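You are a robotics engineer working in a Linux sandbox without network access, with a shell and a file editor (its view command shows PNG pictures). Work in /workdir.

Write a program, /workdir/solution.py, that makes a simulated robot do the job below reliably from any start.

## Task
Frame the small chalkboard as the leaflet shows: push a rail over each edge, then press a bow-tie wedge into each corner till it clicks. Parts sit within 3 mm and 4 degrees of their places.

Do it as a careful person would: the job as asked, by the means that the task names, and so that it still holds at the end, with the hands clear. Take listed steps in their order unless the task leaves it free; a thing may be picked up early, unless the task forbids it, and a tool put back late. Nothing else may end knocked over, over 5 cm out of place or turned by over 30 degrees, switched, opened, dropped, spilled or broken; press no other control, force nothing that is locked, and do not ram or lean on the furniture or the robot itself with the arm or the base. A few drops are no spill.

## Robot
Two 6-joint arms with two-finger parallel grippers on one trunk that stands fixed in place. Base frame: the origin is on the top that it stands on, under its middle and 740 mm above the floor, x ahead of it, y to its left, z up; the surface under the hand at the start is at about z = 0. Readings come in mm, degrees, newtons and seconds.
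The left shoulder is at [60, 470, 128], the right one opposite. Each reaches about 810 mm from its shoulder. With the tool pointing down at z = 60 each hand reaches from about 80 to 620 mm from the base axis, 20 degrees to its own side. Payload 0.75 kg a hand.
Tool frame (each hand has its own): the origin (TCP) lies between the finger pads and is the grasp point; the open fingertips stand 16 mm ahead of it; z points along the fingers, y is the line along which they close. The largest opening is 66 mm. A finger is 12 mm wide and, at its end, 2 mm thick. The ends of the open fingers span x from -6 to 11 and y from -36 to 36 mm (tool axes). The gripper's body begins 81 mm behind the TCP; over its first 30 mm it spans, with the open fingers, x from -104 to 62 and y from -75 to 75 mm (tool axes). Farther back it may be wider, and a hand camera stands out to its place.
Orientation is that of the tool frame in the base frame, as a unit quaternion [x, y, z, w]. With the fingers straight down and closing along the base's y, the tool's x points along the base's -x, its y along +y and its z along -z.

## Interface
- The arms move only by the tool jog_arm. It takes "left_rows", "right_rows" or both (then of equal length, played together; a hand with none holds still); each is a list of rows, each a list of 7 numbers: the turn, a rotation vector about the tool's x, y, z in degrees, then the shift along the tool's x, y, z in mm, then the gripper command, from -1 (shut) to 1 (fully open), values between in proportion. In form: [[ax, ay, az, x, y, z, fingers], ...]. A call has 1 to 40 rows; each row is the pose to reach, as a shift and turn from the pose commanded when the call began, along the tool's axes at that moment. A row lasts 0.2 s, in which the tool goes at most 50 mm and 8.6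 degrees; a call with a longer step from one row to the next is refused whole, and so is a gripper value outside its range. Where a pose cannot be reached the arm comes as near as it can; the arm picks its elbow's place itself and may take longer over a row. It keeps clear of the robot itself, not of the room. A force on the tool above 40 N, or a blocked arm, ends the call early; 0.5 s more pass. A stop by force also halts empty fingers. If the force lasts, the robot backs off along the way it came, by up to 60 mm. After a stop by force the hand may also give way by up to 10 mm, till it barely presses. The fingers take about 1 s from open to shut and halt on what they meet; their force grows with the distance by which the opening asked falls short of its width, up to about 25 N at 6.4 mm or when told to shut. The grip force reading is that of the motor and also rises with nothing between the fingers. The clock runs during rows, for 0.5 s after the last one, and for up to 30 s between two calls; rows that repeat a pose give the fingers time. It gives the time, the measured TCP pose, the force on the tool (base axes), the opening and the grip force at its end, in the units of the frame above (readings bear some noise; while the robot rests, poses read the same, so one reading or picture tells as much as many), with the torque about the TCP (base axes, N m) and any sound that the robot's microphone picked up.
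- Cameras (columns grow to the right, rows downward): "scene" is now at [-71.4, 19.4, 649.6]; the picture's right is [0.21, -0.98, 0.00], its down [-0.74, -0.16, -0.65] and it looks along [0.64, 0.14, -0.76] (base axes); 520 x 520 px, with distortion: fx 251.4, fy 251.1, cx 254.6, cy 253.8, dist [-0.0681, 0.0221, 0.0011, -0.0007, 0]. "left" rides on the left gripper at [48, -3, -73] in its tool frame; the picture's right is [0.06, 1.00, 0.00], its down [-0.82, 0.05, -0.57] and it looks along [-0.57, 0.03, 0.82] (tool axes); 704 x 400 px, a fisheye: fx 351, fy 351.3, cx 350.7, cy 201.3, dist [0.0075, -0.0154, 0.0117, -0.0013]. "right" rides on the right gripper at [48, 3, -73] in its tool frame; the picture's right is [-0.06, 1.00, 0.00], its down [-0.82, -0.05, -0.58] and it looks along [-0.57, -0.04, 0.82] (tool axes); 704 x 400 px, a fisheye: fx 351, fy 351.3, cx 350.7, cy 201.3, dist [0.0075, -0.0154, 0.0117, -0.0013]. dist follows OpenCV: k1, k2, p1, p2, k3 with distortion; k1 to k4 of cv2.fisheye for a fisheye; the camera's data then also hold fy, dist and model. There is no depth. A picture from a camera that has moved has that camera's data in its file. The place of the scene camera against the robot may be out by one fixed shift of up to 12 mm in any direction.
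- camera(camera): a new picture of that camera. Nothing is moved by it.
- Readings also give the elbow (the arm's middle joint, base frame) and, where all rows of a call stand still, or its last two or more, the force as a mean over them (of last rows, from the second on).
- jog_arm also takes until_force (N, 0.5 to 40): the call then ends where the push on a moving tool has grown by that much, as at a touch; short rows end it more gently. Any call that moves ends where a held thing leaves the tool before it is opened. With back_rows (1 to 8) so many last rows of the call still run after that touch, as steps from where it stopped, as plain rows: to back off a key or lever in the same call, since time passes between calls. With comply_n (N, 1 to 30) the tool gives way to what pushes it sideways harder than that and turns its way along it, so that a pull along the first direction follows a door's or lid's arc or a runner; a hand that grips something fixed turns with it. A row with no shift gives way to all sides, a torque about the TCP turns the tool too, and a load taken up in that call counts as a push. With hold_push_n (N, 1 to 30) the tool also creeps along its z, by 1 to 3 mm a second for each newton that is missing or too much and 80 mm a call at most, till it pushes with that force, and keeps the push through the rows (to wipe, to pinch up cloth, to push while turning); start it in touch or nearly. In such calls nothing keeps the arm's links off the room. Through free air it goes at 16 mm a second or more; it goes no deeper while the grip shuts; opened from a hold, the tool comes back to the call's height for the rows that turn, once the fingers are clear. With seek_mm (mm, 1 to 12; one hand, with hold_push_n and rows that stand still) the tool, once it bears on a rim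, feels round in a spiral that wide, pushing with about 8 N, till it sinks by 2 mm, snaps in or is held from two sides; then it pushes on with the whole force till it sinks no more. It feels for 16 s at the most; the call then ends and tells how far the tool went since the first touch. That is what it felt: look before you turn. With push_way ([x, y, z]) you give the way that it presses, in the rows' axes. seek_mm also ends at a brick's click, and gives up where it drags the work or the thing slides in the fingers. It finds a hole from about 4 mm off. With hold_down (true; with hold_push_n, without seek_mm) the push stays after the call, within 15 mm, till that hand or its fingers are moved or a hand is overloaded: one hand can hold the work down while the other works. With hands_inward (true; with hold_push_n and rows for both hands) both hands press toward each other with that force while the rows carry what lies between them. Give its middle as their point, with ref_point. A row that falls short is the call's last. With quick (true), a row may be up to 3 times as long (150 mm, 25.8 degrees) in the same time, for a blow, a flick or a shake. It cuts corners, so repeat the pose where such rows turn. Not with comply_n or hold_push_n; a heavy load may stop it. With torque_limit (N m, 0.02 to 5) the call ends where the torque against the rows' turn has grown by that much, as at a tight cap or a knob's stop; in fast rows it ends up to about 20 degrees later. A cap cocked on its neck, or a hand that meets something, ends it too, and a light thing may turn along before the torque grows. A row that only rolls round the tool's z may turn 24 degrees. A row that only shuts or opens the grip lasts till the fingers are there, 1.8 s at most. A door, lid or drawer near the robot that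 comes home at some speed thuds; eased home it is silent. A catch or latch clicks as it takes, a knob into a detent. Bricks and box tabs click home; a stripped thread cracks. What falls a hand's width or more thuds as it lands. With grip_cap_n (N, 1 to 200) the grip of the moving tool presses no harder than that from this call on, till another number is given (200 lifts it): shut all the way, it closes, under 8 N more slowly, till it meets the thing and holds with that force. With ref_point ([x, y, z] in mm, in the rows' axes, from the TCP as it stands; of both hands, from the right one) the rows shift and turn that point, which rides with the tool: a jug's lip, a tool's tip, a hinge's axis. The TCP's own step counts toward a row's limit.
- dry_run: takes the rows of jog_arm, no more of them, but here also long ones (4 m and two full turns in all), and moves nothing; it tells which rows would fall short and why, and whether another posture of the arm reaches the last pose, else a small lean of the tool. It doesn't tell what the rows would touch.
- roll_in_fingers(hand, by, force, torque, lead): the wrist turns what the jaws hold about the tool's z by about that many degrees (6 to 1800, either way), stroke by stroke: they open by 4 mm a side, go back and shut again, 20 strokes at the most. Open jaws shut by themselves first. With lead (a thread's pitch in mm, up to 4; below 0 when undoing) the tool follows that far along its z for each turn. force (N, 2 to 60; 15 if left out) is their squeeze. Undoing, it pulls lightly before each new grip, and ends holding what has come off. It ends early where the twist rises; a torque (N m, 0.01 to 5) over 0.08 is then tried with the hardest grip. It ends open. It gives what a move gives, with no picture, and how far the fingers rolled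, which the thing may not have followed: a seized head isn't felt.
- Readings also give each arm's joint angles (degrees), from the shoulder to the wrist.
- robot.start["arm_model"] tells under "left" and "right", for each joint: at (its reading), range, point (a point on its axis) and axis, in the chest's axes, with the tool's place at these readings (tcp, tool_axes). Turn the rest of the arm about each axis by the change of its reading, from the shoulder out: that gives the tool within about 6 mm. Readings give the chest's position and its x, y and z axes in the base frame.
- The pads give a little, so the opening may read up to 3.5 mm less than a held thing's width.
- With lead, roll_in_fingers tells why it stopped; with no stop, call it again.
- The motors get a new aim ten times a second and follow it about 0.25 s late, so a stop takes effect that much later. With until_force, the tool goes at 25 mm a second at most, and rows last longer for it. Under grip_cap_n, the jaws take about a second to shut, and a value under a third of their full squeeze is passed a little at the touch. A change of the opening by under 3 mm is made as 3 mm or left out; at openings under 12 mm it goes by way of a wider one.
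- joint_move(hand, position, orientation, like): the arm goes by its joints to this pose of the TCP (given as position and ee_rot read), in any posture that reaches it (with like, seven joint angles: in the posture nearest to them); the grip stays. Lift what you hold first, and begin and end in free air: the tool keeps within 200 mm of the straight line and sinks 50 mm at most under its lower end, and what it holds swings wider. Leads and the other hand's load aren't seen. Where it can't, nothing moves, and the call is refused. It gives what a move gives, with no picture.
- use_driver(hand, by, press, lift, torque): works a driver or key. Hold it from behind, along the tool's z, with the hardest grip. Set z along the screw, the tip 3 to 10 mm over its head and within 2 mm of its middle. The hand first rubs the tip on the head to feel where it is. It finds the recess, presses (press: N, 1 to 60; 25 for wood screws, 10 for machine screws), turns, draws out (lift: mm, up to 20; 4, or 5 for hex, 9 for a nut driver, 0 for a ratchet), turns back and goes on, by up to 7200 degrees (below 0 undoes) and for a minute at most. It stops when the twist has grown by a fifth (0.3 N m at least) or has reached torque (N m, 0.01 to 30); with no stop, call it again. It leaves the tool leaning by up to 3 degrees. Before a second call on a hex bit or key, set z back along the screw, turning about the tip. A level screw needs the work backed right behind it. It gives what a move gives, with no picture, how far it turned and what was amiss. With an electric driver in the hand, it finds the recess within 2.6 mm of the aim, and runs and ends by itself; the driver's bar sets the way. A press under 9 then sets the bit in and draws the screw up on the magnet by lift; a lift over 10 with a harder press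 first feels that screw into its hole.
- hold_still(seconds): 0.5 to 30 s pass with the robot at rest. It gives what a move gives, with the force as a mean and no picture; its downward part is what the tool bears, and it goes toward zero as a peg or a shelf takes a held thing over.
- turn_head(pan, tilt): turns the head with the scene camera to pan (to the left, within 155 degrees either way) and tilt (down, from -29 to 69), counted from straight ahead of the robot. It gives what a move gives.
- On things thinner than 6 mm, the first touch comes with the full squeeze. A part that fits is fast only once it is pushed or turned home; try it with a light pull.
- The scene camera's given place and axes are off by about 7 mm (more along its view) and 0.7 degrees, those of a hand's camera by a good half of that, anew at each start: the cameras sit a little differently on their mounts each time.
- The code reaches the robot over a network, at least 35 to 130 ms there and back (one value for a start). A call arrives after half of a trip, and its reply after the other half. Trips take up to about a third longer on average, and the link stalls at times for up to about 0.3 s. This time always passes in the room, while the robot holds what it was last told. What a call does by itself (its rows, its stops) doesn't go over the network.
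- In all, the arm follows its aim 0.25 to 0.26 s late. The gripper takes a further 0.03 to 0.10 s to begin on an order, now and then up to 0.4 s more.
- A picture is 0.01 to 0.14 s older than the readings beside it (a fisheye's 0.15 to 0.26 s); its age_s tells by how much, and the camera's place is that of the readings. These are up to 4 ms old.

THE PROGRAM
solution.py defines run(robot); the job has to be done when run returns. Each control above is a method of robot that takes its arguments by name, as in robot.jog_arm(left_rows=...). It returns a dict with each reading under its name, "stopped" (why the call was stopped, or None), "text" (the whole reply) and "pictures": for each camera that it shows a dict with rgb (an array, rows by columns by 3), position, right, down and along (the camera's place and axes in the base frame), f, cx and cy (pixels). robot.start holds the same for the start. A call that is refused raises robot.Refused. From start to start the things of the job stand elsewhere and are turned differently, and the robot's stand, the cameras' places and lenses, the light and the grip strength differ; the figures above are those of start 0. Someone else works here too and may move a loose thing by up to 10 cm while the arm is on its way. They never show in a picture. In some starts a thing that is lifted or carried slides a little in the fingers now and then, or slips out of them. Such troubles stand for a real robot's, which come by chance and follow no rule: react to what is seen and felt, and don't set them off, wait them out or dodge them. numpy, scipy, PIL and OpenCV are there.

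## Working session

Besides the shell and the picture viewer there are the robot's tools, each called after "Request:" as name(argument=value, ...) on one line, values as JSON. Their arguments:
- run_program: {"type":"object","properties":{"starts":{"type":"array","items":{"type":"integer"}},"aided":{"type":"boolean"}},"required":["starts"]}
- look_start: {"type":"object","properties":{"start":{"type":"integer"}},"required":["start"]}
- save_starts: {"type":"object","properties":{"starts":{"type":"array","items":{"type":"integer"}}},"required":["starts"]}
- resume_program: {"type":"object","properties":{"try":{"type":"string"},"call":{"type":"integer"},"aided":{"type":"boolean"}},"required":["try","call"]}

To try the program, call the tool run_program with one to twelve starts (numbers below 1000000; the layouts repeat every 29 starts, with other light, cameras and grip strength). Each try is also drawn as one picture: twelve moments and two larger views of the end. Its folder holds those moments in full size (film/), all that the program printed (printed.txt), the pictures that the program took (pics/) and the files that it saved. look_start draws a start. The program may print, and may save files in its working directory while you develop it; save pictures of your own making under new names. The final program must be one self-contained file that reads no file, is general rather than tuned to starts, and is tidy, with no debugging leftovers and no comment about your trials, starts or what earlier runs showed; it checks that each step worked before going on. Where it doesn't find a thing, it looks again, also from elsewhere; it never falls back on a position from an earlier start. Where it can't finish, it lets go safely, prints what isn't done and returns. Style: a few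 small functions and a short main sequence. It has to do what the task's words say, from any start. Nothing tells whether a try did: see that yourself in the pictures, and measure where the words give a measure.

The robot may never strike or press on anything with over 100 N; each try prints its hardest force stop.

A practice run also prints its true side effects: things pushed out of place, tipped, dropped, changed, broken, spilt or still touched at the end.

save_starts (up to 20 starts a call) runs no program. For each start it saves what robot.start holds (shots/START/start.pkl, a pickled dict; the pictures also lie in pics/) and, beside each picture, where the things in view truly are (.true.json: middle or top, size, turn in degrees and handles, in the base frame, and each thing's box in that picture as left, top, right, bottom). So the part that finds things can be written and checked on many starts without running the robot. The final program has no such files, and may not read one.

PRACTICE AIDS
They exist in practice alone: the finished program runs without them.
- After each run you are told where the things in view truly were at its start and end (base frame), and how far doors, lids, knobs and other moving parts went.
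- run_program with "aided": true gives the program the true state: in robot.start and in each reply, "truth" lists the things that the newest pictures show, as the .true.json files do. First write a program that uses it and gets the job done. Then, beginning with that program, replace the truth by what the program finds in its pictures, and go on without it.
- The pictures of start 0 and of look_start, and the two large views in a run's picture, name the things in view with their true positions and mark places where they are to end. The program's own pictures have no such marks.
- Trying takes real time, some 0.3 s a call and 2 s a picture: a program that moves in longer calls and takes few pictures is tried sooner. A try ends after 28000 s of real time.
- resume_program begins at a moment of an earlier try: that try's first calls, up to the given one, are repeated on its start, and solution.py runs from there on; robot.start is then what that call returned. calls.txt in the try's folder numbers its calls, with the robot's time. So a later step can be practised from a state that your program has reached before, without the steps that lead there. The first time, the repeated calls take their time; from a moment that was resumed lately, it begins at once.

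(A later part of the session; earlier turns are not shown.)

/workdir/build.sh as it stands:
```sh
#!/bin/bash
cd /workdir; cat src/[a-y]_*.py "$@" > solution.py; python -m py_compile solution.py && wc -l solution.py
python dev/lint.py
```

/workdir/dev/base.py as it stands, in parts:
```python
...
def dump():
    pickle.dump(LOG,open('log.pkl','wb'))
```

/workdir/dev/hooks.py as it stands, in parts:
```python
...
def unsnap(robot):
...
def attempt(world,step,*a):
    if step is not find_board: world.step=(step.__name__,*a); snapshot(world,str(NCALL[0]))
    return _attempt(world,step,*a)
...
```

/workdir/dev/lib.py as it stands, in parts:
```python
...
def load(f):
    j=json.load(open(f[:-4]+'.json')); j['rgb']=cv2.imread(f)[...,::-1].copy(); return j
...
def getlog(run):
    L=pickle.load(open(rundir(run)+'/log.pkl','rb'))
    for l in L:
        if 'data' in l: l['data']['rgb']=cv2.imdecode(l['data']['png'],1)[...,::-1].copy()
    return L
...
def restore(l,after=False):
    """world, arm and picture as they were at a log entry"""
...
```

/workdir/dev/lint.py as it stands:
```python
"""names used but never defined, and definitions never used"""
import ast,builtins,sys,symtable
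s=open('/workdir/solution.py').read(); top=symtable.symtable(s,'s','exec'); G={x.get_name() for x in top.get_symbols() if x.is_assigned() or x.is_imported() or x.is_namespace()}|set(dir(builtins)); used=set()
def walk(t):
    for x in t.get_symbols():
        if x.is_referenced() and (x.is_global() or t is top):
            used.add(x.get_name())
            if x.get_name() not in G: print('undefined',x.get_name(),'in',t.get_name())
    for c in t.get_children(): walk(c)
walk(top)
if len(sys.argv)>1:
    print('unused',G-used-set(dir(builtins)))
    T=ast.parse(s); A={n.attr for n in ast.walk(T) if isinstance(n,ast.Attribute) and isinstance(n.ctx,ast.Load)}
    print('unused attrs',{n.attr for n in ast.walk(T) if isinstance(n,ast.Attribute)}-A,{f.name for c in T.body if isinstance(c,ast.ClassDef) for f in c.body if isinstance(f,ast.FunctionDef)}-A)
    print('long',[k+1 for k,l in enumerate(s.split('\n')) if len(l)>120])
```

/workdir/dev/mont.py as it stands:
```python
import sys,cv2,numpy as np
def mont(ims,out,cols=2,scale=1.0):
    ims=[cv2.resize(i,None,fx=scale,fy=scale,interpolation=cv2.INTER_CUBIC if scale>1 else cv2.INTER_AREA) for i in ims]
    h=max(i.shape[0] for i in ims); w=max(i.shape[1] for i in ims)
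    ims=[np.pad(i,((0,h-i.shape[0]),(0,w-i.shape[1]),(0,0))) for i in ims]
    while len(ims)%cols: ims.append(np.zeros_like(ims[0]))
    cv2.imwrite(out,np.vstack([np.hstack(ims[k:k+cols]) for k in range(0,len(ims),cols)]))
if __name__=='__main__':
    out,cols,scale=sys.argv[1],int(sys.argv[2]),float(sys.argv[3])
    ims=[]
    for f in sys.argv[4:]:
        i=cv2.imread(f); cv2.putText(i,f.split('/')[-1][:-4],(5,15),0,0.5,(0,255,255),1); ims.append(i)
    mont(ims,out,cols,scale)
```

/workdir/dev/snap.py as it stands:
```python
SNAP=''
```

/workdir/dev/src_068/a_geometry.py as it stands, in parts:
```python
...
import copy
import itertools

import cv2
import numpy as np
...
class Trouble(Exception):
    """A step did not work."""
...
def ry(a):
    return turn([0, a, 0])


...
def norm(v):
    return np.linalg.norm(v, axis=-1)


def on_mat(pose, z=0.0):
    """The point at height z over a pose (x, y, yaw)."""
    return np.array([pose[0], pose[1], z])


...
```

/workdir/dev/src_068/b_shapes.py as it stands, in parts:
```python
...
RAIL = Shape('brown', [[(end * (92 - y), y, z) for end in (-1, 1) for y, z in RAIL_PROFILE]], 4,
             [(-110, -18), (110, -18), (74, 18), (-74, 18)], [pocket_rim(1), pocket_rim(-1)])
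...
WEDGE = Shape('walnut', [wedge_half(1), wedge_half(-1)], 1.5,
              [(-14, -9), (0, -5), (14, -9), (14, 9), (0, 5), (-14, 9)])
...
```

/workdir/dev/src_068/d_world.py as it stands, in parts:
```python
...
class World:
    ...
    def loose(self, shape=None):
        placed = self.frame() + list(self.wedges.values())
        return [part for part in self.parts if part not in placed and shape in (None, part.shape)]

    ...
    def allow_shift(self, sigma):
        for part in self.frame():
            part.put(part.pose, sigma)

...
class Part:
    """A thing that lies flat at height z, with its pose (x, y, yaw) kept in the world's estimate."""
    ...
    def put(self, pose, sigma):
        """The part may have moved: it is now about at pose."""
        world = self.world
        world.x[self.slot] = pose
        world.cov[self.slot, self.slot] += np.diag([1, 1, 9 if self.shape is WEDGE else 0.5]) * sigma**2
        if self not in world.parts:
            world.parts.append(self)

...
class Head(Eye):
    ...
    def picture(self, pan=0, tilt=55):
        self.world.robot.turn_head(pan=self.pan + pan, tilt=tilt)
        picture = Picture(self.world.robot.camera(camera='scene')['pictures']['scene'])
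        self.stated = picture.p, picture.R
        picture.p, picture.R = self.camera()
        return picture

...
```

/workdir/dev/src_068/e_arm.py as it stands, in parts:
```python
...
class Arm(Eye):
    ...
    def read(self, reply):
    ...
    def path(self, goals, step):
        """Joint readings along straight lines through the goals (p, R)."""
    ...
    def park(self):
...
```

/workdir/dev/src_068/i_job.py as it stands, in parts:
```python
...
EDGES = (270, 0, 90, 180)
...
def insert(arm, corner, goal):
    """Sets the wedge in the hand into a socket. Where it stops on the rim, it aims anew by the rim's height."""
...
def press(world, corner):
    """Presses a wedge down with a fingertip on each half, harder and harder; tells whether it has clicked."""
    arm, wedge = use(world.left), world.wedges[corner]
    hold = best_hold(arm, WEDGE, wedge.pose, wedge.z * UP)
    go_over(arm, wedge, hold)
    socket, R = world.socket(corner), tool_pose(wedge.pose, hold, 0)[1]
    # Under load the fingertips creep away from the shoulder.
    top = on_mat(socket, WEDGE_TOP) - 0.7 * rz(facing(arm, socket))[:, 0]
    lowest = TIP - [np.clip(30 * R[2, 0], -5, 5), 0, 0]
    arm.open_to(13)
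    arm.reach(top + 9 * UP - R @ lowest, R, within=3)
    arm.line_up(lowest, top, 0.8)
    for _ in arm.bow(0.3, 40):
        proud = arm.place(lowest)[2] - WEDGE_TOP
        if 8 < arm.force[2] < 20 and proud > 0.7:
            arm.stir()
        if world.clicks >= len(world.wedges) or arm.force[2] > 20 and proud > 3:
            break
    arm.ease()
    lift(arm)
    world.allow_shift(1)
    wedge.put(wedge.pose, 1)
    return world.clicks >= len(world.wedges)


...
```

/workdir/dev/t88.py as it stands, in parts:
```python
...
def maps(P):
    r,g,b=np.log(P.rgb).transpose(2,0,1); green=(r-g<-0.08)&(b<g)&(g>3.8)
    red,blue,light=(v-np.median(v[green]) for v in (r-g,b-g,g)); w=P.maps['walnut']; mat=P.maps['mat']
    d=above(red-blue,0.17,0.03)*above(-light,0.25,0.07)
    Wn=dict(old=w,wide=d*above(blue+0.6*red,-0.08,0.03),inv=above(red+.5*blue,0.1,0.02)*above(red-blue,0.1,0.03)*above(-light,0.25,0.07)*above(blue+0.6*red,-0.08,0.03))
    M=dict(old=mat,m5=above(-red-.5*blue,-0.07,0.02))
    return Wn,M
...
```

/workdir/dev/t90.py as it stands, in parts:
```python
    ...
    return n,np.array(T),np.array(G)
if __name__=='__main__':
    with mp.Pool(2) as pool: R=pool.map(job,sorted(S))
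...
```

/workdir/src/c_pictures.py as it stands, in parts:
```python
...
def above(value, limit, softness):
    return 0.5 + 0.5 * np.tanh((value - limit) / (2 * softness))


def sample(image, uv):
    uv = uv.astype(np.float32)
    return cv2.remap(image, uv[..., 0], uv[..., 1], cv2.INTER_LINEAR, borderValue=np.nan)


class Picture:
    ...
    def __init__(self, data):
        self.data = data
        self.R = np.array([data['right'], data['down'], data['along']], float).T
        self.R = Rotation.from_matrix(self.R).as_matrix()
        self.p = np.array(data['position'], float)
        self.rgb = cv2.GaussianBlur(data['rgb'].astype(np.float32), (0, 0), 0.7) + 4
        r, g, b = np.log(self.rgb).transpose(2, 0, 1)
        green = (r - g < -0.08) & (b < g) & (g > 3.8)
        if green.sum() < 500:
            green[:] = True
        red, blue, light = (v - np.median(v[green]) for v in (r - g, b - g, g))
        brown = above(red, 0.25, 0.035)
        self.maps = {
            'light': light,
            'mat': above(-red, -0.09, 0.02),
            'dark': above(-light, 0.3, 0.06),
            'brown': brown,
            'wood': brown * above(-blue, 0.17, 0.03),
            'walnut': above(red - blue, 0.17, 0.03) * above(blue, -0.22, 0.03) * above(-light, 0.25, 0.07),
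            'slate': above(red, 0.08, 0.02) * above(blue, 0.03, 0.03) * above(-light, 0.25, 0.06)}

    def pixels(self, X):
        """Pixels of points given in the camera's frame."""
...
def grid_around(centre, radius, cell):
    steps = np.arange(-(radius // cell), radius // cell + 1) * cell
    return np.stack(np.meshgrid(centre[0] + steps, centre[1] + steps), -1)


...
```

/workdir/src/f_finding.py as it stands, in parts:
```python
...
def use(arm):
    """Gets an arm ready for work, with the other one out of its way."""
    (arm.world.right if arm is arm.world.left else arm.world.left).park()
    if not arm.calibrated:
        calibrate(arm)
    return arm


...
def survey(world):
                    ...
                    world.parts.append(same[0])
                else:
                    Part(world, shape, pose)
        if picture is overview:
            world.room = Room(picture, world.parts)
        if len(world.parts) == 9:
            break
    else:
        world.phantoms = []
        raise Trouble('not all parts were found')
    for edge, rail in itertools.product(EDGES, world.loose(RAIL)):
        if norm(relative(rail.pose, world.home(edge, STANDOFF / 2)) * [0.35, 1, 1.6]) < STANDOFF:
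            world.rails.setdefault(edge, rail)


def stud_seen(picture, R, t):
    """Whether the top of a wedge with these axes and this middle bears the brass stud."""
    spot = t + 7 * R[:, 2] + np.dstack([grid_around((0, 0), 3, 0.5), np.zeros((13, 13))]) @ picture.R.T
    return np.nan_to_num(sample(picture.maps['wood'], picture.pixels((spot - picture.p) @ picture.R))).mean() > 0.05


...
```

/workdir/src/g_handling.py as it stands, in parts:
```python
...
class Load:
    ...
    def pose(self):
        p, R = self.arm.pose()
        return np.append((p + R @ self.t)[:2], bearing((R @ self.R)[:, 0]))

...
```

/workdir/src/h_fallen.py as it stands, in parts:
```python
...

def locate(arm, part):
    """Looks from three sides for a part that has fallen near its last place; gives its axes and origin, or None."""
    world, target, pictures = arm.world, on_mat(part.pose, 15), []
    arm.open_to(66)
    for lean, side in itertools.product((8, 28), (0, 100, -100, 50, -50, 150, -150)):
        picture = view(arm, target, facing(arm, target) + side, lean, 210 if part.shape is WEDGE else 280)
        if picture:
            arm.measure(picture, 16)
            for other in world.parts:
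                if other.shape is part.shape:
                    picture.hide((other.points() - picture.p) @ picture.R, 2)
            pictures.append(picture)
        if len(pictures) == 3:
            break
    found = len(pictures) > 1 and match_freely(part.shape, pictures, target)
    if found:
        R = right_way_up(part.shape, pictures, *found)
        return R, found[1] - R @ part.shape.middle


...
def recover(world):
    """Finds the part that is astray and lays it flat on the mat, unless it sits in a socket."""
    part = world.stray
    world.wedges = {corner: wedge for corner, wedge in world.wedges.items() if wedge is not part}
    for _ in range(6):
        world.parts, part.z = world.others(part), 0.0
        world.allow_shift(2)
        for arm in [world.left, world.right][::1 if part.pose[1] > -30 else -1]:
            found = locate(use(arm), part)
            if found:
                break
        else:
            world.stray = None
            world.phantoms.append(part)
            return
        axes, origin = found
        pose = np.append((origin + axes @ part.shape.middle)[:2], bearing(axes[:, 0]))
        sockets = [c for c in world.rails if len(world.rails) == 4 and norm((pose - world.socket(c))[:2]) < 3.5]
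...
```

```bash
cd /workdir/dev; awk '$1>=579 && $1<=680' ../runs/072_start101/trace.txt | grep -E 'locate|-> \(\[\[|lay_flat|fit_wedge|!!' | cut -c1-200; python - <<'EOF'
from lib import *
import mont
ims=[]
for l in getlog('72/101'):
    if l['tag']=='locate' and (427<=l['call']<=465 or 580<l['call']<600):
        W,A,P=restore(l)
        c=np.array([294.98,372.66,7]) if l['call']<440 or l['call']>580 else np.array([261,371,9.])
        u=P.pixels((c-P.p)@P.R).astype(int)
        im=np.uint8(255*(P.data['rgb'][...,::-1]/255.)**.7)[u[1]-40:u[1]+40,u[0]-40:u[0]+40]
        w=cv2.cvtColor(np.uint8(255*np.nan_to_num(P.maps['wood'])),cv2.COLOR_GRAY2BGR)[u[1]-40:u[1]+40,u[0]-40:u[0]+40]
        im=cv2.resize(np.hstack([im,w]),None,fx=2.5,fy=2.5,interpolation=cv2.INTER_CUBIC); cv2.putText(im,str(l['call']),(5,15),0,.5,(0,255,255),1); ims.append(im)
mont.mont(ims,'m1.png',3); print(len(ims))
EOF
```

```text
583    locate left W[294.62 369.91   0.25]
594     -> ([[-1.0, 0.01, -0.01], [0.01, 1.0, -0.02], [0.01, -0.02, -1.0]], array([294.43, 372.8 ,  12.81])) 1.5s
594    lay_flat left W[294.61 369.9    0.25] y-0l-0s-1 [294.43 372.8   12.81]
609    locate left W[262.87 371.18 149.91]
620     -> ([[0.86, 0.01, 0.5], [-0.5, 0.03, 0.86], [-0.0, -1.0, 0.03]], array([259.82, 367.  ,   8.91])) 1.4s
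620    lay_flat left W[262.88 371.18 149.91] y150l0s-88 [259.82 367.     8.91]
636    locate left W[293.67 372.07   0.34]
647     -> ([[1.0, 0.0, 0.01], [-0.0, 1.0, 0.0], [-0.01, -0.0, 1.0]], array([293.06, 372.  ,  -0.6 ])) 1.4s
647  fit_wedge  0
9
```

View /workdir/dev/m1.png

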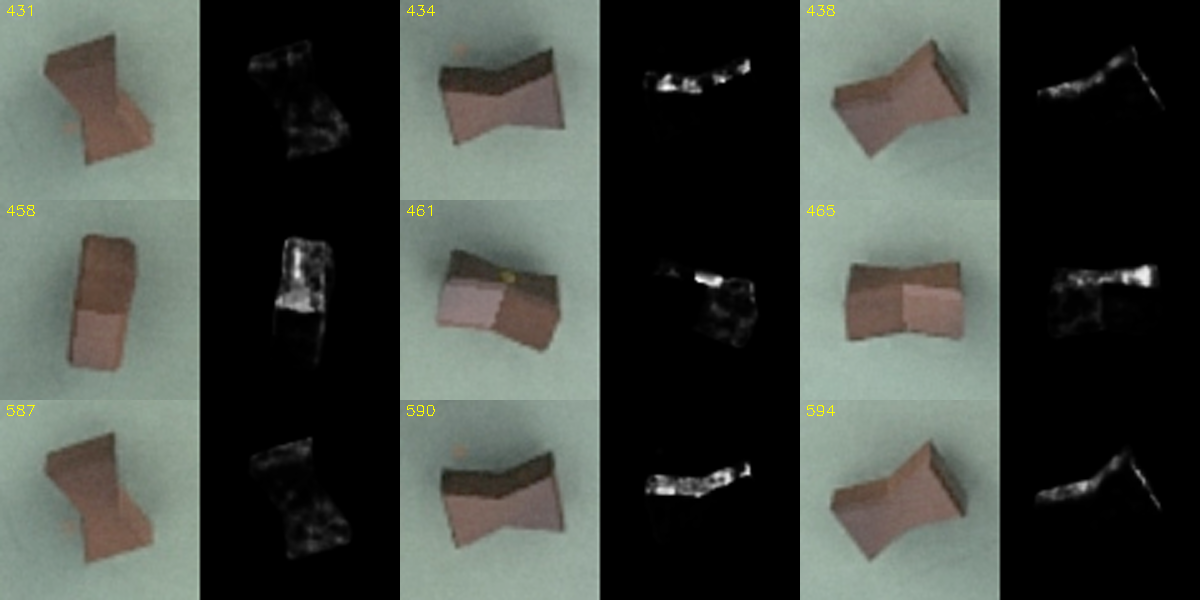

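```bash
cd /workdir/dev; cat > t91.py <<'EOF'
from lib import *
import re, multiprocessing as mp
def chroma(P):
    r,g,b=np.log(P.rgb).transpose(2,0,1); green=(r-g<-0.08)&(b<g)&(g>3.8)
    if green.sum()<500: green[:]=True
    return [v-np.median(v[green]) for v in (r-g,b-g,g)]
def patch(P,ch,R,t,n=6):
    spot=t+7*R[:,2]+np.dstack([grid_around((0,0),n,0.5),np.zeros((4*n+1,4*n+1))])@P.R.T
    uv=P.pixels((spot-P.p)@P.R)
    return np.dstack([sample(c,uv) for c in ch]+[sample(P.maps['wood'],uv)]+[sample(P.rgb,uv)])
def job(d):
    out=[]
    try: txt=open(d+'trace.txt').read(); L=pickle.load(open(d+'log.pkl','rb'))
    except Exception: return out
    locs=re.findall(r'^ *(\d+) +locate \w+ W[^\n]*\n(?: *\d+ +(?:measure|#|\.)[^\n]*\n)* *(\d+) +-> \((\[\[.*\]\]), array\((\[.*\])\)\)',txt,re.M)
    def get(l):
        l['data']['rgb']=cv2.imdecode(l['data']['png'],1)[...,::-1].copy(); return restore(l)
    try:
      for a,b,R,o in locs:
        R=np.array(eval(R)); t=np.array(eval(o))+R@WEDGE.middle; rec=[]
        for l in L:
            if l['tag']=='locate' and int(a)<l['call']<=int(b):
                W,A,P=get(l); ch=chroma(P)
                for s,M in (1,R),(-1,R@ry(180)):
                    c=M[:,2]@(P.p-t)/norm(P.p-t)
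                    if c>0.3: rec.append((s,c,patch(P,ch,M,t)))
        out.append(('loc',d,int(b),R[2,2],rec))
      n=0
      for l in L:
        if l['tag']=='look' and 'parts1' in l and l['parts1'][0][0]=='W' and n<6:
            W,A,P=get(l); w=W.parts[0]; n+=1
            out.append(('look',d,l['call'],1,[(1,1,patch(P,chroma(P),np.eye(3),on_mat(w.pose,w.z)+WEDGE.middle))]))
    except Exception as e: print(d,repr(e))
    return out
if __name__=='__main__':
    with mp.Pool(2) as pool: R=sum(pool.map(job,sorted(glob.glob('/workdir/runs/0[67]*/'))),[])
    pickle.dump(R,open('studs.pkl','wb')); print(len(R),sum(r[0]=='loc' for r in R))
EOF
timeout 570 python t91.py 2>&1 | tail -8
```

```text
600 107
```

```bash
cd /workdir/dev; cat > t92.py <<'EOF'
from lib import *
import mont
R=pickle.load(open('studs.pkl','rb'))
def stats(p):
    red,blue,light,wood=[p[...,k] for k in range(4)]; y=-blue-red; c=slice(6,19)
    return np.nan_to_num(wood[c,c]).mean(), np.nanmax(np.nan_to_num(y[c,c],nan=-1)), np.nanmax(np.nan_to_num((-blue)[c,c],nan=-1)), np.nanmax(np.nan_to_num((-blue-0.5*red)[c,c],nan=-1))
L=np.array([stats(r[4][0][2]) for r in R if r[0]=='look']); print('look',np.percentile(L,[0,1,3,5,10,50,100],axis=0).T)
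ims=[]
for r in R:
    if r[0]=='loc' and abs(r[3])<0.7:
        for s,c,p in r[4]:
            st=stats(p); im=cv2.resize(np.uint8(255*(np.nan_to_num(p[...,6:3:-1]).clip(0,255)/255)**.7),(96,96),interpolation=cv2.INTER_CUBIC)
            im=np.vstack([im,np.zeros((28,96,3),np.uint8)])
            cv2.putText(im,'%s/%d %+d'%(r[1].split('start')[1][:-1],r[2],s),(1,107),0,.38,(0,255,255),1); cv2.putText(im,'%.2f %.2f %.2f'%(st[0],st[1],st[3]),(1,120),0,.36,(255,255,255),1); ims.append((st[3],im))
ims.sort(key=lambda a:a[0]); print(len(ims)); mont.mont([i for _,i in ims],'m1.png',13)
EOF
python t92.py
```

```text
look [[ 0.    0.    0.    0.    0.    0.    0.  ]
 [-1.   -1.   -1.   -1.   -1.   -0.32  0.12]
 [-1.   -1.   -1.   -1.   -1.   -0.18  0.17]
 [-1.   -1.   -1.   -1.   -1.   -0.24  0.14]]
42
```

```bash
cd /workdir/dev; sed -i 's/return restore(l)/return restore(l,True)/' t91.py; timeout 570 python t91.py 2>&1 | tail -8; python t92.py
```

```text
600 107
look [[ 0.    0.    0.35  0.39  0.43  0.5   0.92]
 [-0.03  0.02  0.3   0.33  0.36  0.46  0.96]
 [-0.01  0.02  0.61  0.71  0.75  0.87  1.36]
 [ 0.    0.02  0.46  0.52  0.56  0.66  1.16]]
42
```

View /workdir/dev/m1.png

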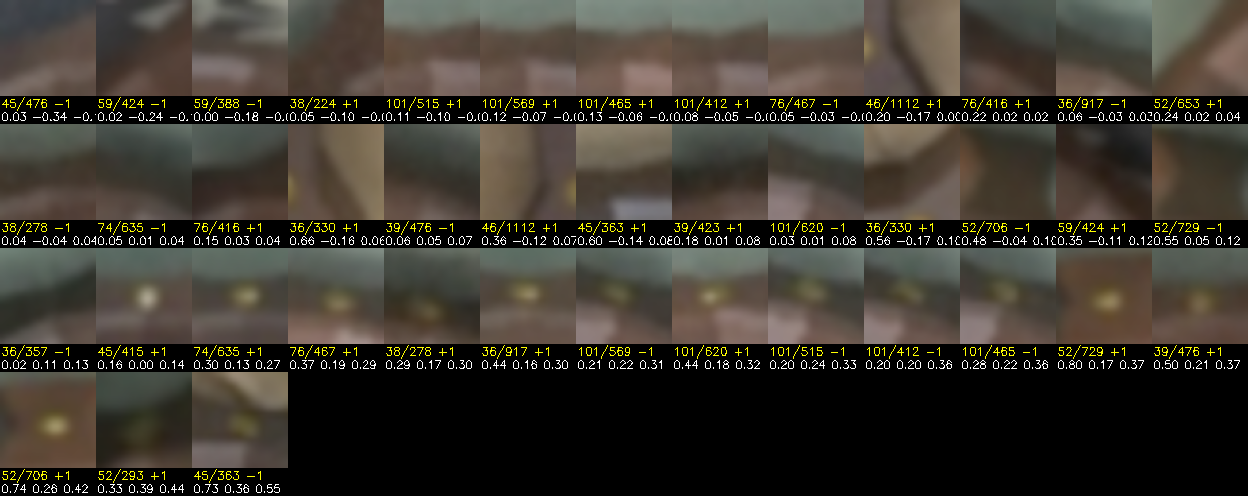

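```bash
cd /workdir/dev; cat > t93.py <<'EOF'
exec(open('t92.py').read().split('L=np.array')[0])
ims=[]; allv=[]
for r in R:
    if abs(r[3])>=0.7:
        for s,c,p in r[4]:
            st=stats(p); allv.append(st[3])
            if 0.1<st[3]<0.33 or st[3]<=0.1 and st[0]>0.05:
                im=cv2.resize(np.uint8(255*(np.nan_to_num(p[...,6:3:-1]).clip(0,255)/255)**.7),(96,96),interpolation=cv2.INTER_CUBIC)
                im=np.vstack([im,np.zeros((28,96,3),np.uint8)])
                cv2.putText(im,'%s/%d %s'%(r[1].split('start')[1][:-1],r[2],r[0][:3]),(1,107),0,.38,(0,255,255),1); cv2.putText(im,'%.2f %.2f'%(st[0],st[3]),(1,120),0,.4,(255,255,255),1); ims.append((st[3],im))
print(np.histogram(allv,np.arange(-.3,.8,.05))[0])
ims.sort(key=lambda a:a[0]); print(len(ims)); mont.mont([i for _,i in ims],'m1.png',13)
EOF
python t93.py
```

```text
[  0   1  13  20  15   1  17   3   3   1   1  32  46  33  38  22  34  86 105  66  70]
77
```

View /workdir/dev/m1.png

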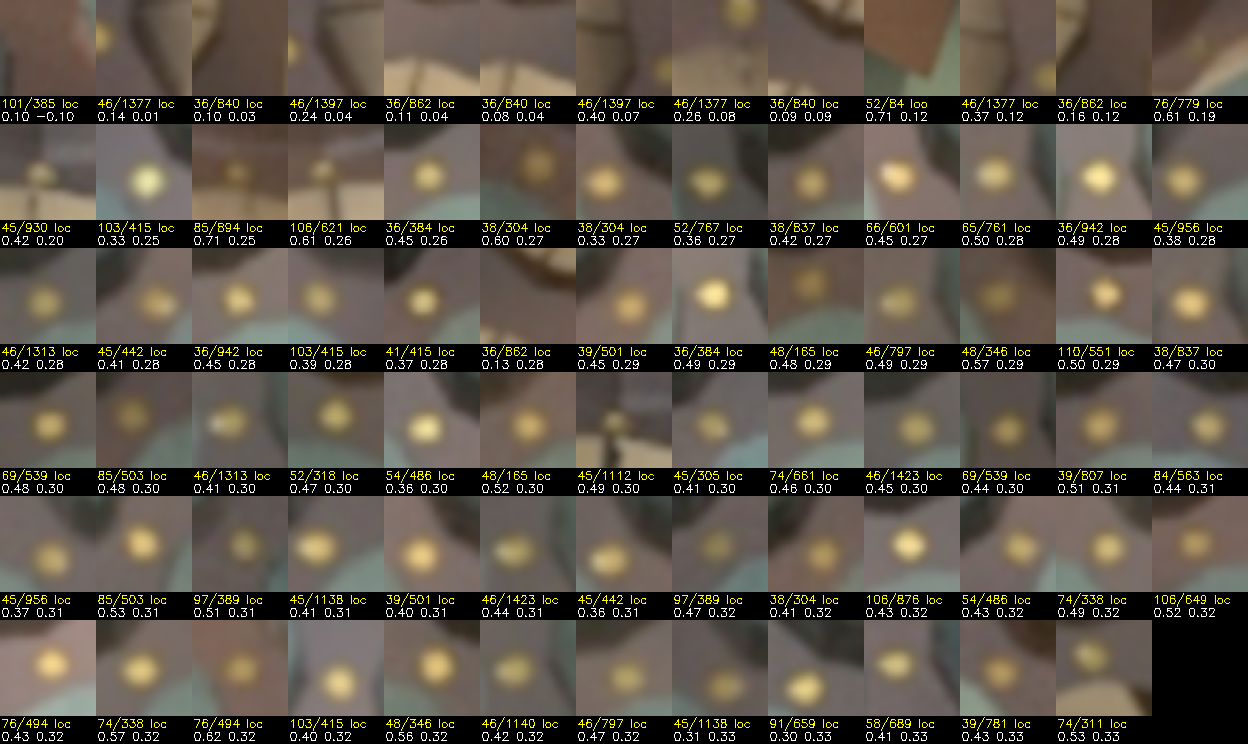

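```bash
cd /workdir; grep -n "'wood'" src/*; python - <<'EOF'
import pickle
R=pickle.load(open('/workdir/dev/studs.pkl','rb'))
for r in R:
    if r[0]=='loc' and (('start46' in r[1] and r[2] in(1377,1397,1112)) or ('start36' in r[1] and r[2] in (840,862,330))): print(r[1:4])
EOF
for f in runs/06*_start46 runs/06*_start36; do grep -H -E -B8 -A3 '^ *(1377|840) +-> \(\[\[' $f/trace.txt | grep -v -E 'measure|let_go' | cut -c1-220; done; awk '$1>=590 && $1<=655' runs/072_start106/trace.txt | grep -v -E '\. move|measure True|let_go|lined up|easiest|\. nudge' | cut -c1-260 | head -30
```

```text
src/c_pictures.py:32:            'wood': brown * above(-blue, 0.17, 0.03),
src/f_finding.py:125:    return np.nan_to_num(sample(picture.maps['wood'], picture.pixels((spot - picture.p) @ picture.R))).mean() > 0.05
('/workdir/runs/064_start36/', 330, np.float64(0.48))
('/workdir/runs/064_start36/', 840, np.float64(0.92))
('/workdir/runs/064_start36/', 862, np.float64(0.87))
('/workdir/runs/064_start46/', 1112, np.float64(0.67))
('/workdir/runs/064_start46/', 1377, np.float64(0.79))
('/workdir/runs/064_start46/', 1397, np.float64(0.72))
runs/064_start46/trace.txt-1364    !! fit_wedge Trouble('a part is not where it was')
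runs/064_start46/trace.txt-1366  recover 
runs/064_start46/trace.txt-1366    locate left W[ 267.67  221.47 -135.84]
runs/064_start46/trace.txt:1377     -> ([[0.73, -0.63, 0.29], [0.66, 0.52, -0.53], [0.18, 0.58, 0.79]], array([265.69, 222.36,  17.43])) 1.6s
runs/064_start46/trace.txt-1377    lay_flat left W[ 267.68  221.48 -135.84] y-138l-11s35 [265.69 222.36  17.43]
runs/064_start46/trace.txt-1381      grasp left [262.9  219.65  38.13] y132l0s-11 28
runs/064_start46/trace.txt-1382        . move True z 58.1 miss [-0.25 -0.24  0.92] [ 0.25 -0.15 -0.24] F [-2.2  1.7 -1.8]
runs/064_start36/trace.txt-826    !! fit_wedge Trouble('a wedge did not click')
runs/064_start36/trace.txt-829  recover 
runs/064_start36/trace.txt-829    locate left W[456.46 216.99 134.4 ]
runs/064_start36/trace.txt:840     -> ([[-0.69, -0.68, -0.24], [0.72, -0.62, -0.31], [0.06, -0.39, 0.92]], array([461.36, 217.93,  13.65])) 1.6s
runs/064_start36/trace.txt-840    lay_flat left W[456.52 216.98 134.4 ] y-46l-4s-23 [461.36 217.93  13.65]
runs/064_start36/trace.txt-844      grasp left [460.64 215.34  35.96] y-135l16s-4 28
runs/064_start36/trace.txt-845        . move True z 56.0 miss [0.58 0.66 0.22] [-0.1   0.04 -0.11] F [-3.7  1.6 -2. ]
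605      . bow [-0.2 -0.3 34.5] F1 [-0.2 -0.3 33.1] F4 [-0.2 -0.3 33.0] F8 [-0.1 -0.4 32.9] F10 s[0.2 -0.8 32.8] F11 [0.3 -0.8 32.8] F14 s[1.0 -1.4 32.7] F12 [1.1 -1.4 32.6] F14 s[1.5 -1.6 32.5] F15 [1.4 -1.6 32.5] F17 s[1.6 -1.6 32.5] F16 [1.6 -1.7 32.4] F20 
607    !! fit_wedge Trouble('a wedge did not click')
610  recover 
610    locate left W[345.62 214.38 138.04]
621     -> ([[-0.75, -0.54, -0.37], [0.65, -0.55, -0.52], [0.08, -0.63, 0.77]], array([352.09, 219.42,  19.38])) 1.4s
621    lay_flat left W[345.56 214.37 138.05] y-41l-5s-39 [352.09 219.42  19.38]
626      grasp left [353.07 217.99  40.12] y49l0s5 28
632      set_down left [198.   -32.61  18.03] y90l-34s-0
634        release left
638    locate right W[ 198.47  -45.38 -179.83]
649     -> ([[1.0, 0.0, -0.08], [-0.0, 1.0, -0.0], [0.08, 0.0, 1.0]], array([200.9 , -47.38,  -0.17])) 1.5s
649  fit_wedge  90
649    close_corner  90
654         gaps [-0.61  1.27 -0.11] [-0.86 -0.05  0.96] [-2.23 -0.69 -0.84] [-1.02 -0.01 -0.  ] share 0.98
654      steer  R[352.92 125.59  89.99] 58 
```

```bash
cd /workdir/dev; cat > t94.py <<'EOF'
from lib import *
R=pickle.load(open('studs.pkl','rb'))
def st(p,n):
    c=slice(12-2*n,13+2*n); return np.nan_to_num((-p[...,1]-0.5*p[...,0])[c,c],nan=-1).max()
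for r in R:
    for s,c,p in r[4]:
        a,b,d=st(p,3),st(p,4),st(p,5)
        if a<0.19 and d>0.13: print(r[0],r[1][-12:],r[2],'R22 %.2f'%r[3],s,'%.2f %.2f %.2f'%(a,b,d))
EOF
python t94.py
```

```text
loc 060_start45/ 415 R22 0.17 1 0.14 0.14 0.14
loc 064_start36/ 330 R22 0.48 1 0.10 0.13 0.13
loc 064_start36/ 357 R22 0.06 -1 0.13 0.13 0.13
loc 064_start36/ 840 R22 0.92 1 0.09 0.19 0.30
loc 064_start36/ 862 R22 0.87 1 0.12 0.18 0.18
loc 064_start36/ 862 R22 0.87 1 0.04 0.10 0.15
loc 064_start39/ 423 R22 -0.17 1 0.08 0.10 0.13
loc 064_start46/ 1377 R22 0.79 1 0.08 0.33 0.50
loc 064_start46/ 1377 R22 0.79 1 0.12 0.23 0.37
loc 064_start46/ 1377 R22 0.79 1 0.01 0.09 0.33
loc 064_start46/ 1397 R22 0.72 1 0.07 0.09 0.29
loc 065_start52/ 729 R22 0.08 -1 0.12 0.12 0.17
loc 066_start59/ 424 R22 0.02 1 0.12 0.13 0.13
loc 067_start76/ 779 R22 0.80 1 0.19 0.19 0.19
```

```bash
cd /workdir; python - <<'EOF'
import sys; sys.path.insert(0,'dev'); from sub import *
sub('src/c_pictures.py',"""        brown = above(red, 0.25, 0.035)
""","")
sub('src/c_pictures.py',"""            'brown': brown,
            'wood': brown * above(-blue, 0.17, 0.03),
""","""            'brown': above(red, 0.25, 0.035),
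            'brass': above(-blue - red / 2, 0.18, 0.03),
""")
sub('src/f_finding.py',"""    spot = t + 7 * R[:, 2] + np.dstack([grid_around((0, 0), 3, 0.5), np.zeros((13, 13))]) @ picture.R.T
    return np.nan_to_num(sample(picture.maps['wood'], picture.pixels((spot - picture.p) @ picture.R))).mean() > 0.05
""","""    spot = t + 7 * R[:, 2] + grid_around((0, 0), 4.5, 0.5) @ picture.R.T[:2]
    return (sample(picture.maps['brass'], picture.pixels((spot - picture.p) @ picture.R)) > 0.5).any()
""")
sub('src/f_finding.py',"""        world.phantoms = []
        raise Trouble('not all parts were found')
""","""        # What is not to be seen on the mat may lie on another part, or right beside it.
        shape = WEDGE if sum(part.shape is RAIL for part in world.parts) == 4 else RAIL
        world.phantoms, world.stray = [], Part(world, shape, random.choice(world.parts + earlier).pose)
        world.stray.missed = True
        raise Trouble('not all parts were found')
""")
sub('src/a_geometry.py',"import itertools\n","import itertools\nimport random\n")
sub('src/h_fallen.py','''def locate(arm, part):
    """Looks from three sides for a part that has fallen near its last place; gives its axes and origin, or None."""
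    world, target, pictures = arm.world, on_mat(part.pose, 15), []
''','''def locate(arm, part, place):
    """Looks from three sides for a part that has fallen near a place; gives its axes and origin, or None."""
    world, target, pictures = arm.world, on_mat(place, 15), []
''')
sub('src/h_fallen.py','''        for arm in [world.left, world.right][::1 if part.pose[1] > -30 else -1]:
            found = locate(use(arm), part)
''','''        arms = [world.left, world.right][::1 if part.pose[1] > -30 else -1]
        for arm, place in itertools.product(arms, (part.pose, world.board.pose)):
            found = locate(use(arm), part, place)
''')
EOF
cat dev/mksnap.sh dev/go.py dev/go1.py; awk '$1>=495 && $1<=560' runs/072_start110/trace.txt | grep -v -E 'measure True|let_go|lined up|easiest|\. nudge' | cut -c1-250 | head -50
```

```text
#!/bin/bash
echo "SNAP='$(base64 -w0 $1)'" > /workdir/dev/snap.py
main=go_on
def main(robot):
    world=unsnap(robot); attempt(world,globals()[world.step[0]],world.step[1])
498        # stopped in row 3 (left hand): the force on the tool passed its limit at 41 N (the readings are from after the stop); the commanded pose is now the measured one []
498      . bow [4.6 -4.8 20.7] F20 [4.5 -4.7 20.7] F18 [4.5 -4.7 20.6] F23 [4.6 -4.7 20.5] F30 [4.6 -4.8 20.5] F26 [4.7 -4.8 20.5] F28 [4.7 -4.8 20.5] F31 [4.7 -4.8 20.5] F26 [4.8 -4.8 20.4] F30 [4.8 -5.0 20.3] F36 [4.9 -4.9 20.4] F34 [4.8 -5.2 21.0]
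500      . move True z 90.0 miss [-0.31  0.12  4.21] [-0.42 -0.23  0.17] F [-1.1  0.7 -1.7]
500    press  0
502      . move True z 86.2 miss [-0.54 -0.06  6.37] [-0.3  -0.38  0.25] F [-3.8  4.4 -1.5]
503      look left W[ 452.27   37.94 -134.03]
504        measure False [0.42 0.06 0.31]  W[ 452.27   37.94 -134.03] jit 0.47 0.13
504        !! look Trouble('a part is not where it was')
504      !! press Trouble('a part is not where it was')
504    !! fit_wedge Trouble('a part is not where it was')
506  fit_wedge  0
506    press  0
508      . move True z 86.2 miss [-0.34  0.84  0.58] [ 0.21 -0.09  0.03] F [-1.7  2.4 -1.5]
509      look left W[ 452.27   37.94 -134.03]
510        measure False [0.44 0.11 0.31]  W[ 452.27   37.94 -134.03] jit 0.48 0.12
510        !! look Trouble('a part is not where it was')
510      !! press Trouble('a part is not where it was')
510    !! fit_wedge Trouble('a part is not where it was')
512  recover 
512    locate left W[ 452.27   37.94 -134.03]
523     -> ([[0.72, -0.62, -0.32], [0.7, 0.63, 0.33], [0.0, -0.46, 0.89]], array([449.98,  42.64,  15.6 ])) 1.5s
523    lay_flat left W[ 452.16   38.06 -134.06] y-136l-0s-28 [449.98  42.64  15.6 ]
527      grasp left [447.42  45.23  37.71] y-46l16s0 28
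528        . move True z 57.7 miss [-0.7   0.21 -0.58] [-0.04 -0.08  0.09] F [-2.1  3.2 -1.5]
529        . move True z 37.7 miss [ 0.88 -0.64  2.94] [ 0.11 -0.25  0.04] F [ 0.1 -0.1  4.8]
530        . move True z 37.7 miss [ 0.88 -0.74  2.74] [ 0.11 -0.25  0.04] F [-0.7  0.1  7.6]
531        . move True z 37.7 miss [ 0.97 -0.73  2.72] [ 0.05 -0.1   0.02] F [0.3 0.9 7.9]
535      set_down left [205.    52.    21.29] y0l-12s-0
536        . move True z 48.3 miss [ 1.74 -1.62  0.09] [-0.12 -0.54  0.05] F [ 0.5 -0.9 -0.4]
537        . move True z 48.3 miss [0.75 0.42 0.16] [-0.01 -0.19  0.04] F [ 1.3 -2.7 -0.2]
538        . move True z 20.3 miss [ 1.11 -0.31  5.28] [-0.26 -0.24 -0.08] F [ 2.   0.6 14.4]
538        release left
540    locate left W[196.51  51.5   89.95]
551     -> ([[0.0, 1.0, -0.02], [-1.0, 0.0, 0.01], [0.01, 0.02, 1.0]], array([190.03,  51.49,  -0.89])) 1.4s
551  fit_wedge  0
551    fit_rail  90
551      steer  R[449.07 136.95  89.75] 0 
553        . move True z 80.4 miss [-0.88 -0.04 -1.53] [-0.01  0.57  0.23] F [-0.2  0.7 -0.5]
554        look left R[449.07 136.95  89.75]
555         -> True 0.2s
555        grasp left [448.58 132.83  30.4 ] y-90l0s0 36
556          . move True z 50.4 miss [-0.05 -0.69 -0.83] [-0.3  0.2  0.1] F [ 1.1 -0.9 -0.3]
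557          . move True z 30.4 miss [-0.03 -0.4   0.25] [-0.4   0.15  0.06] F [ 1.2 -1.4  2.4]
```

```bash
cd /workdir; python - <<'EOF'
import re,glob,numpy as np
Z=[]
for f in sorted(glob.glob('runs/06[78]*/trace.txt')+glob.glob('runs/07[12]*/trace.txt')):
    L=open(f).read().split('\n'); inpress=False; snap=False
    for l in L:
        if re.match(r' *\d+ +press ',l): inpress=True; snap=False
        if inpress and 'snap' in l and 'SNAP' not in l: snap=True
        if inpress and '. bow' in l:
            m=re.findall(r'\[(\S+) (\S+) (\S+)\] F(-?\d+)',l); x,y,z,F=map(float,m[-1]); Z.append((snap,z,F,np.hypot(x,y),f[5:18])); inpress=False
a=np.array([z[1:4] for z in Z if z[0]]); print(len(a),np.percentile(a,[0,1,5,50,95,99,100],axis=0).T.round(1))
for z in Z:
    if not z[0]: print(z)
EOF
awk '$1>=470 && $1<=498' runs/072_start110/trace.txt | grep -v -E 'let_go|easiest|\. nudge' | cut -c1-330 | head -30
```

```text
167 [[23.6 23.7 24.4 25.2 26.  26.4 27.2]
 [ 6.   8.   9.  15.  24.7 27.3 29. ]
 [ 0.1  0.1  0.2  1.2  2.4  3.3  3.4]]
(False, 32.5, 21.0, np.float64(1.7204650534085253), '072_start106/')
(False, 32.4, 20.0, np.float64(2.3345235059857505), '072_start106/')
(False, 21.0, 6.0, np.float64(7.076722405181653), '072_start110/')
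(False, 16.6, 1.0, np.float64(0.9219544457292886), '072_start110/')
498        # stopped in row 3 (left hand): the force on the tool passed its limit at 41 N (the readings are from after the stop); the commanded pose is now the measured one []
498      . bow [4.6 -4.8 20.7] F20 [4.5 -4.7 20.7] F18 [4.5 -4.7 20.6] F23 [4.6 -4.7 20.5] F30 [4.6 -4.8 20.5] F26 [4.7 -4.8 20.5] F28 [4.7 -4.8 20.5] F31 [4.7 -4.8 20.5] F26 [4.8 -4.8 20.4] F30 [4.8 -5.0 20.3] F36 [4.9 -4.9 20.4] F34 [4.8 -5.2 21.0] F6 n 36
```

```bash
cd /workdir; grep -n -E ' (press|sink|insert|release|fit_wedge|fit_rail) |\. bow|-> -?[0-9]|snap' runs/072_start110/trace.txt | awk '$2>=363 && $2<=700' | cut -c1-250 | grep -v SNAP | head -40
```

```text
(no output)
```

```bash
cd /workdir; awk '$1>=363 && $1<=690' runs/072_start110/trace.txt | grep -E ' (press|sink|insert|release|fit_wedge|fit_rail|load) |\. bow|-> -?[0-9]|snap' | sed -E 's/\. bow .*(.{130})$/. bow ...\1/' | cut -c1-200 | head -50
```

```text
363  fit_wedge  0
381      load [1. 1. 1.] [-0.85  0.14  1.32  0.04 -0.09 -0.05] w 26.6
381    insert left 0 [451.51  39.71 225.03]
383        load [0.93 0.91 1.  ] [-0.03  0.11  0.23  0.03 -0.12 -0.02] w 26.6
384      sink left [ 5.6   0.11 23.87] [452.04  39.79  20.6 ]
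399        . bow ...22.0] F4 [0.9 -1.1 22.0] F4 [0.9 -1.1 22.0] F4 [0.9 -1.2 22.0] F7 s[1.8 -1.9 21.6] F6 [1.7 -1.9 21.6] F8 s[1.7 -1.8 21.5] F15 n 12
400       -> -0.87 0.0s
403        load [0.84 0.79 1.  ] [-0.07  0.12 -0.06  0.01 -1.52 -0.  ] w 26.6
404      sink left [ 5.39  0.11 23.77] [451.8   40.17  20.6 ]
424        . bow ... 25.4] F1 [0.4 -0.2 25.4] F5 [0.5 -0.1 25.5] F4 [0.5 -0.1 25.4] F5 [0.6 -0.5 25.2] F9 [0.7 -0.6 25.2] F10 [1.0 -0.7 25.1] F12 n 12
425       -> -4.66 0.1s
428        load [0.92 0.88 1.  ] [ 0.44  0.09  3.33  0.02 -1.17 -0.02] w 26.6
429      sink left [ 5.73  0.08 27.04] [450.31  40.79  20.6 ]
451        . bow ...1.4] F7 s[0.5 -1.8 21.1] F9 [0.5 -1.7 21.1] F8 s[2.2 -2.6 18.9] F9 [1.2 -1.8 19.0] F5 [1.3 -1.8 18.9] F10 s[1.4 -1.7 16.4] F9 n 17
452       -> 4.03 0.1s
452      release left 13
454    press  0
498      . bow ...5] F28 [4.7 -4.8 20.5] F31 [4.7 -4.8 20.5] F26 [4.8 -4.8 20.4] F30 [4.8 -5.0 20.3] F36 [4.9 -4.9 20.4] F34 [4.8 -5.2 21.0] F6 n 36
500    press  0
504      !! press Trouble('a part is not where it was')
504    !! fit_wedge Trouble('a part is not where it was')
506  fit_wedge  0
506    press  0
510      !! press Trouble('a part is not where it was')
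510    !! fit_wedge Trouble('a part is not where it was')
538        release left
551  fit_wedge  0
551    fit_rail  90
573    fit_rail  180
638      load [1.02 1.03 1.  ] [-0.54  0.11  1.44  0.02 -0.06 -0.02] w 26.6
638    insert left 0 [446.72  40.2  225.  ]
640        load [0.93 0.91 1.  ] [-0.02  0.11  0.14  0.02 -0.04 -0.03] w 26.6
641      sink left [ 5.93  0.09 23.29] [446.2   40.69  20.6 ]
658        . bow ...0.0 24.3] F2 [0.2 0.4 23.1] F2 [0.4 0.1 22.8] F3 [-0.1 0.0 21.5] F6 s[-0.1 1.1 19.8] F4 [-0.5 0.7 16.8] F0 [-0.6 0.7 16.6] F1 n 10
659       -> 4.25 0.1s
659      release left 13
661    press  0
679        #  ['heard: snap']
679      . bow ...26.5] F4 [-1.1 0.5 26.3] F4 [-0.9 0.4 26.2] F6 [-0.8 0.5 26.1] F8 [-0.7 0.4 25.9] F10 [-0.5 0.2 25.8] F17 [-0.3 0.2 25.1] F14 n 12
681  fit_wedge  90
```

```bash
cd /workdir; python - <<'EOF'
import sys; sys.path.insert(0,'dev'); from sub import *
sub('src/i_job.py',"""        if world.clicks >= len(world.wedges) or arm.force[2] > 20 and proud > 3:
            break
""","""        jammed, slid_off = arm.force[2] > 20 and proud > 3, proud < -5
        if world.clicks >= len(world.wedges) or jammed or slid_off:
            break
""")
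EOF
cat > dev/go3.py <<'EOF'
def main(robot):
    world=unsnap(robot); world.room.grid=grid_around((340, 130), 700, 5.0)
    for A in world.left,world.right: A.read(robot.start); A.command=A.reading
    world.left.grip=float(world.left.width/33-1)
    part=min(world.loose(WEDGE),key=lambda p:norm(p.pose[:2]-WAS)); part.put(NOW,5); world.stray=part; world.allow_shift(3)
    steps=[(f,e) for f in('fit_rail','fit_wedge') for e in EDGES]
    for f,e in steps[steps.index(world.step):][:1]: attempt(world,globals()[f],e)
    world.left.park(); print('step done')
EOF
dev/mksnap.sh runs/072_start108/305.snap; echo "WAS,NOW=[345,480],[229.6,45.4,-41]" >> dev/snap.py; ./build.sh dev/hooks.py dev/snap.py dev/go3.py | head -1
```

```text
1808 solution.pyException ignored on flushing sys.stdout:
BrokenPipeError: [Errno 32] Broken pipe
```

Request:
resume_program(try="072_start108", call=375)

```text
start 108: the program ran to its end; ended at 978 s after 147 calls; force stops 0; side effects: none; picture: runs/073_start108/film.png
truly, at the start (base frame, mm): grooved frame rail middle [322.0, 368.0, 11.0], turned 33.0 degrees; grooved frame rail middle [339.0, -78.0, 11.0], turned 1.0 degrees; grooved frame rail middle [310.0, -130.0, 11.0], turned 0.0 degrees; grooved frame rail middle [345.0, -9.0, 11.0], turned -171.0 degrees; bow-tie wedge middle [154.0, 371.0, 7.0], turned 44.0 degrees; bow-tie wedge middle [349.0, 482.0, 7.0], turned -174.0 degrees; bow-tie wedge middle [253.0, -214.0, 7.0], turned 136.0 degrees; bow-tie wedge middle [317.0, -273.0, 7.0], turned -124.0 degrees; small lettered chalkboard middle [310.0, 125.0, 8.0], turned -90.0 degrees; frame leaflet middle [569.0, 125.0, 133.0], turned -90.0 degrees; pumpkin rib middle [315.0, -349.0, 67.0],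 turned 90.0 degrees; pumpkin rib middle [250.0, -349.0, 67.0], turned 90.0 degrees; pumpkin rib middle [380.0, -349.0, 67.0], turned 90.0 degrees
truly, at the end (base frame, mm): grooved frame rail middle [308.0, 215.0, 11.0], turned -180.0 degrees; grooved frame rail middle [404.0, 126.0, 11.0], turned 90.0 degrees; grooved frame rail middle [217.0, 122.0, 11.0], turned -89.0 degrees; grooved frame rail middle [310.0, 31.0, 11.0], turned 0.0 degrees; bow-tie wedge middle [220.0, 32.0, 20.0], turned -89.0 degrees; bow-tie wedge middle [224.0, -35.0, 7.0], turned 135.0 degrees; bow-tie wedge middle [253.0, -214.0, 7.0], turned 136.0 degrees; bow-tie wedge middle [317.0, -273.0, 7.0], turned -124.0 degrees; pumpkin rib middle [250.0, -349.0, 67.0], turned 90.0 degrees; pumpkin rib middle [315.0, -349.0, 67.0], turned 90.0 degrees; pumpkin rib middle [380.0, -349.0, 67.0], turned 90.0 degrees; slotted oak stand middle [315.0, -535.0, 64.0], turned -90.0 degrees; lantern roof middle [235.0, 672.0, 34.0], turned -88.0 degrees; grooved corner post middle [260.0, 800.0, 70.0], turned 0.0 degrees; grooved corner post middle [330.0, 800.0, 70.0], turned 90.0 degrees; carrying ring middle [100.0, 730.0, 24.0], turned -60.0 degrees
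step done
cpu 7.684264857 calls 452 pics 16
```

```bash
cd /workdir; grep -E 'locate|-> (\(\[\[|None)|lay_flat|fit_wedge|!!|snap' runs/073*/trace.txt | cut -c1-200; dev/mksnap.sh runs/072_start110/681.snap; echo "WAS,NOW=[200,-11],[446,219.5,134]" >> dev/snap.py; ./build.sh dev/hooks.py dev/snap.py dev/go3.py | head -1
```

```text
305    locate left W[229.6  45.4 -41. ] [229.6  45.4 -41. ]
316     -> None 1.6s
316    locate left W[229.6  45.4 -41. ] [310.95 121.32   1.38]
327     -> ([[-0.39, 0.01, 0.92], [0.92, -0.01, 0.39], [0.01, 1.0, -0.0]], array([366.91,  97.26,  18.5 ])) 1.6s
327    lay_flat left W[229.6  45.4 -41. ] y-67l-0s89 [366.91  97.26  18.5 ]
343    locate right W[229.3  -43.91   0.23] [229.3  -43.91   0.23]
354     -> ([[0.99, 0.01, -0.15], [-0.01, 1.0, 0.0], [0.15, -0.0, 0.99]], array([228.79, -38.28,  -0.67])) 1.4s
354  fit_wedge  270
364       -> None 0.0s
449        #  ['heard: snap']
1808 solution.pyException ignored on flushing sys.stdout:
BrokenPipeError: [Errno 32] Broken pipe
```

Request:
resume_program(try="072_start110", call=727)

```text
start 110: the program ran to its end; ended at 1665 s after 167 calls; force stops 1, the hardest at 41 N; side effects: none; picture: runs/074_start110/film.png
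truly, at the start (base frame, mm): grooved frame rail middle [294.0, 386.0, 11.0], turned -168.0 degrees; grooved frame rail middle [372.0, -59.0, 11.0], turned -3.0 degrees; grooved frame rail middle [448.0, -156.0, 11.0], turned 160.0 degrees; grooved frame rail middle [269.0, 272.0, 11.0], turned -173.0 degrees; bow-tie wedge middle [426.0, 279.0, 7.0], turned -64.0 degrees; bow-tie wedge middle [367.0, 479.0, 7.0], turned 166.0 degrees; bow-tie wedge middle [383.0, 7.0, 7.0], turned -19.0 degrees; bow-tie wedge middle [213.0, -226.0, 7.0], turned -63.0 degrees; small lettered chalkboard middle [360.0, 125.0, 8.0], turned -90.0 degrees; frame leaflet middle [593.0, 238.0, 133.0], turned -93.0 degrees; pumpkin rib middle [300.0, -349.0, 67.0], turned 90.0 degrees; pumpkin rib middle [365.0, -349.0, 67.0], turned 90.0 degrees; pumpkin rib middle [430.0, -349.0, 67.0], turned 90.0 degrees
truly, at the end (base frame, mm): grooved frame rail middle [357.0, 219.0, 11.0], turned 180.0 degrees; grooved frame rail middle [354.0, 34.0, 11.0], turned 0.0 degrees; grooved frame rail middle [262.0, 126.0, 11.0], turned -90.0 degrees; grooved frame rail middle [448.0, 126.0, 11.0], turned 89.0 degrees; bow-tie wedge middle [264.0, 36.0, 20.0], turned 90.0 degrees; bow-tie wedge middle [444.0, 36.0, 20.0], turned -1.0 degrees; bow-tie wedge middle [447.0, 216.0, 20.0], turned 89.0 degrees; bow-tie wedge middle [213.0, -226.0, 7.0], turned -63.0 degrees; pumpkin rib middle [300.0, -349.0, 67.0], turned 90.0 degrees; pumpkin rib middle [365.0, -349.0, 67.0], turned 90.0 degrees; pumpkin rib middle [430.0, -349.0, 67.0], turned 90.0 degrees; slotted oak stand middle [365.0, -535.0, 64.0], turned -90.0 degrees; lantern roof middle [285.0, 672.0, 34.0], turned -88.0 degrees; carrying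 ring middle [150.0, 730.0, 24.0], turned -60.0 degrees; grooved corner post middle [310.0, 800.0, 70.0], turned 0.0 degrees; grooved corner post middle [380.0, 800.0, 70.0], turned 90.0 degrees
step done
cpu 9.521066606 calls 848 pics 18
```

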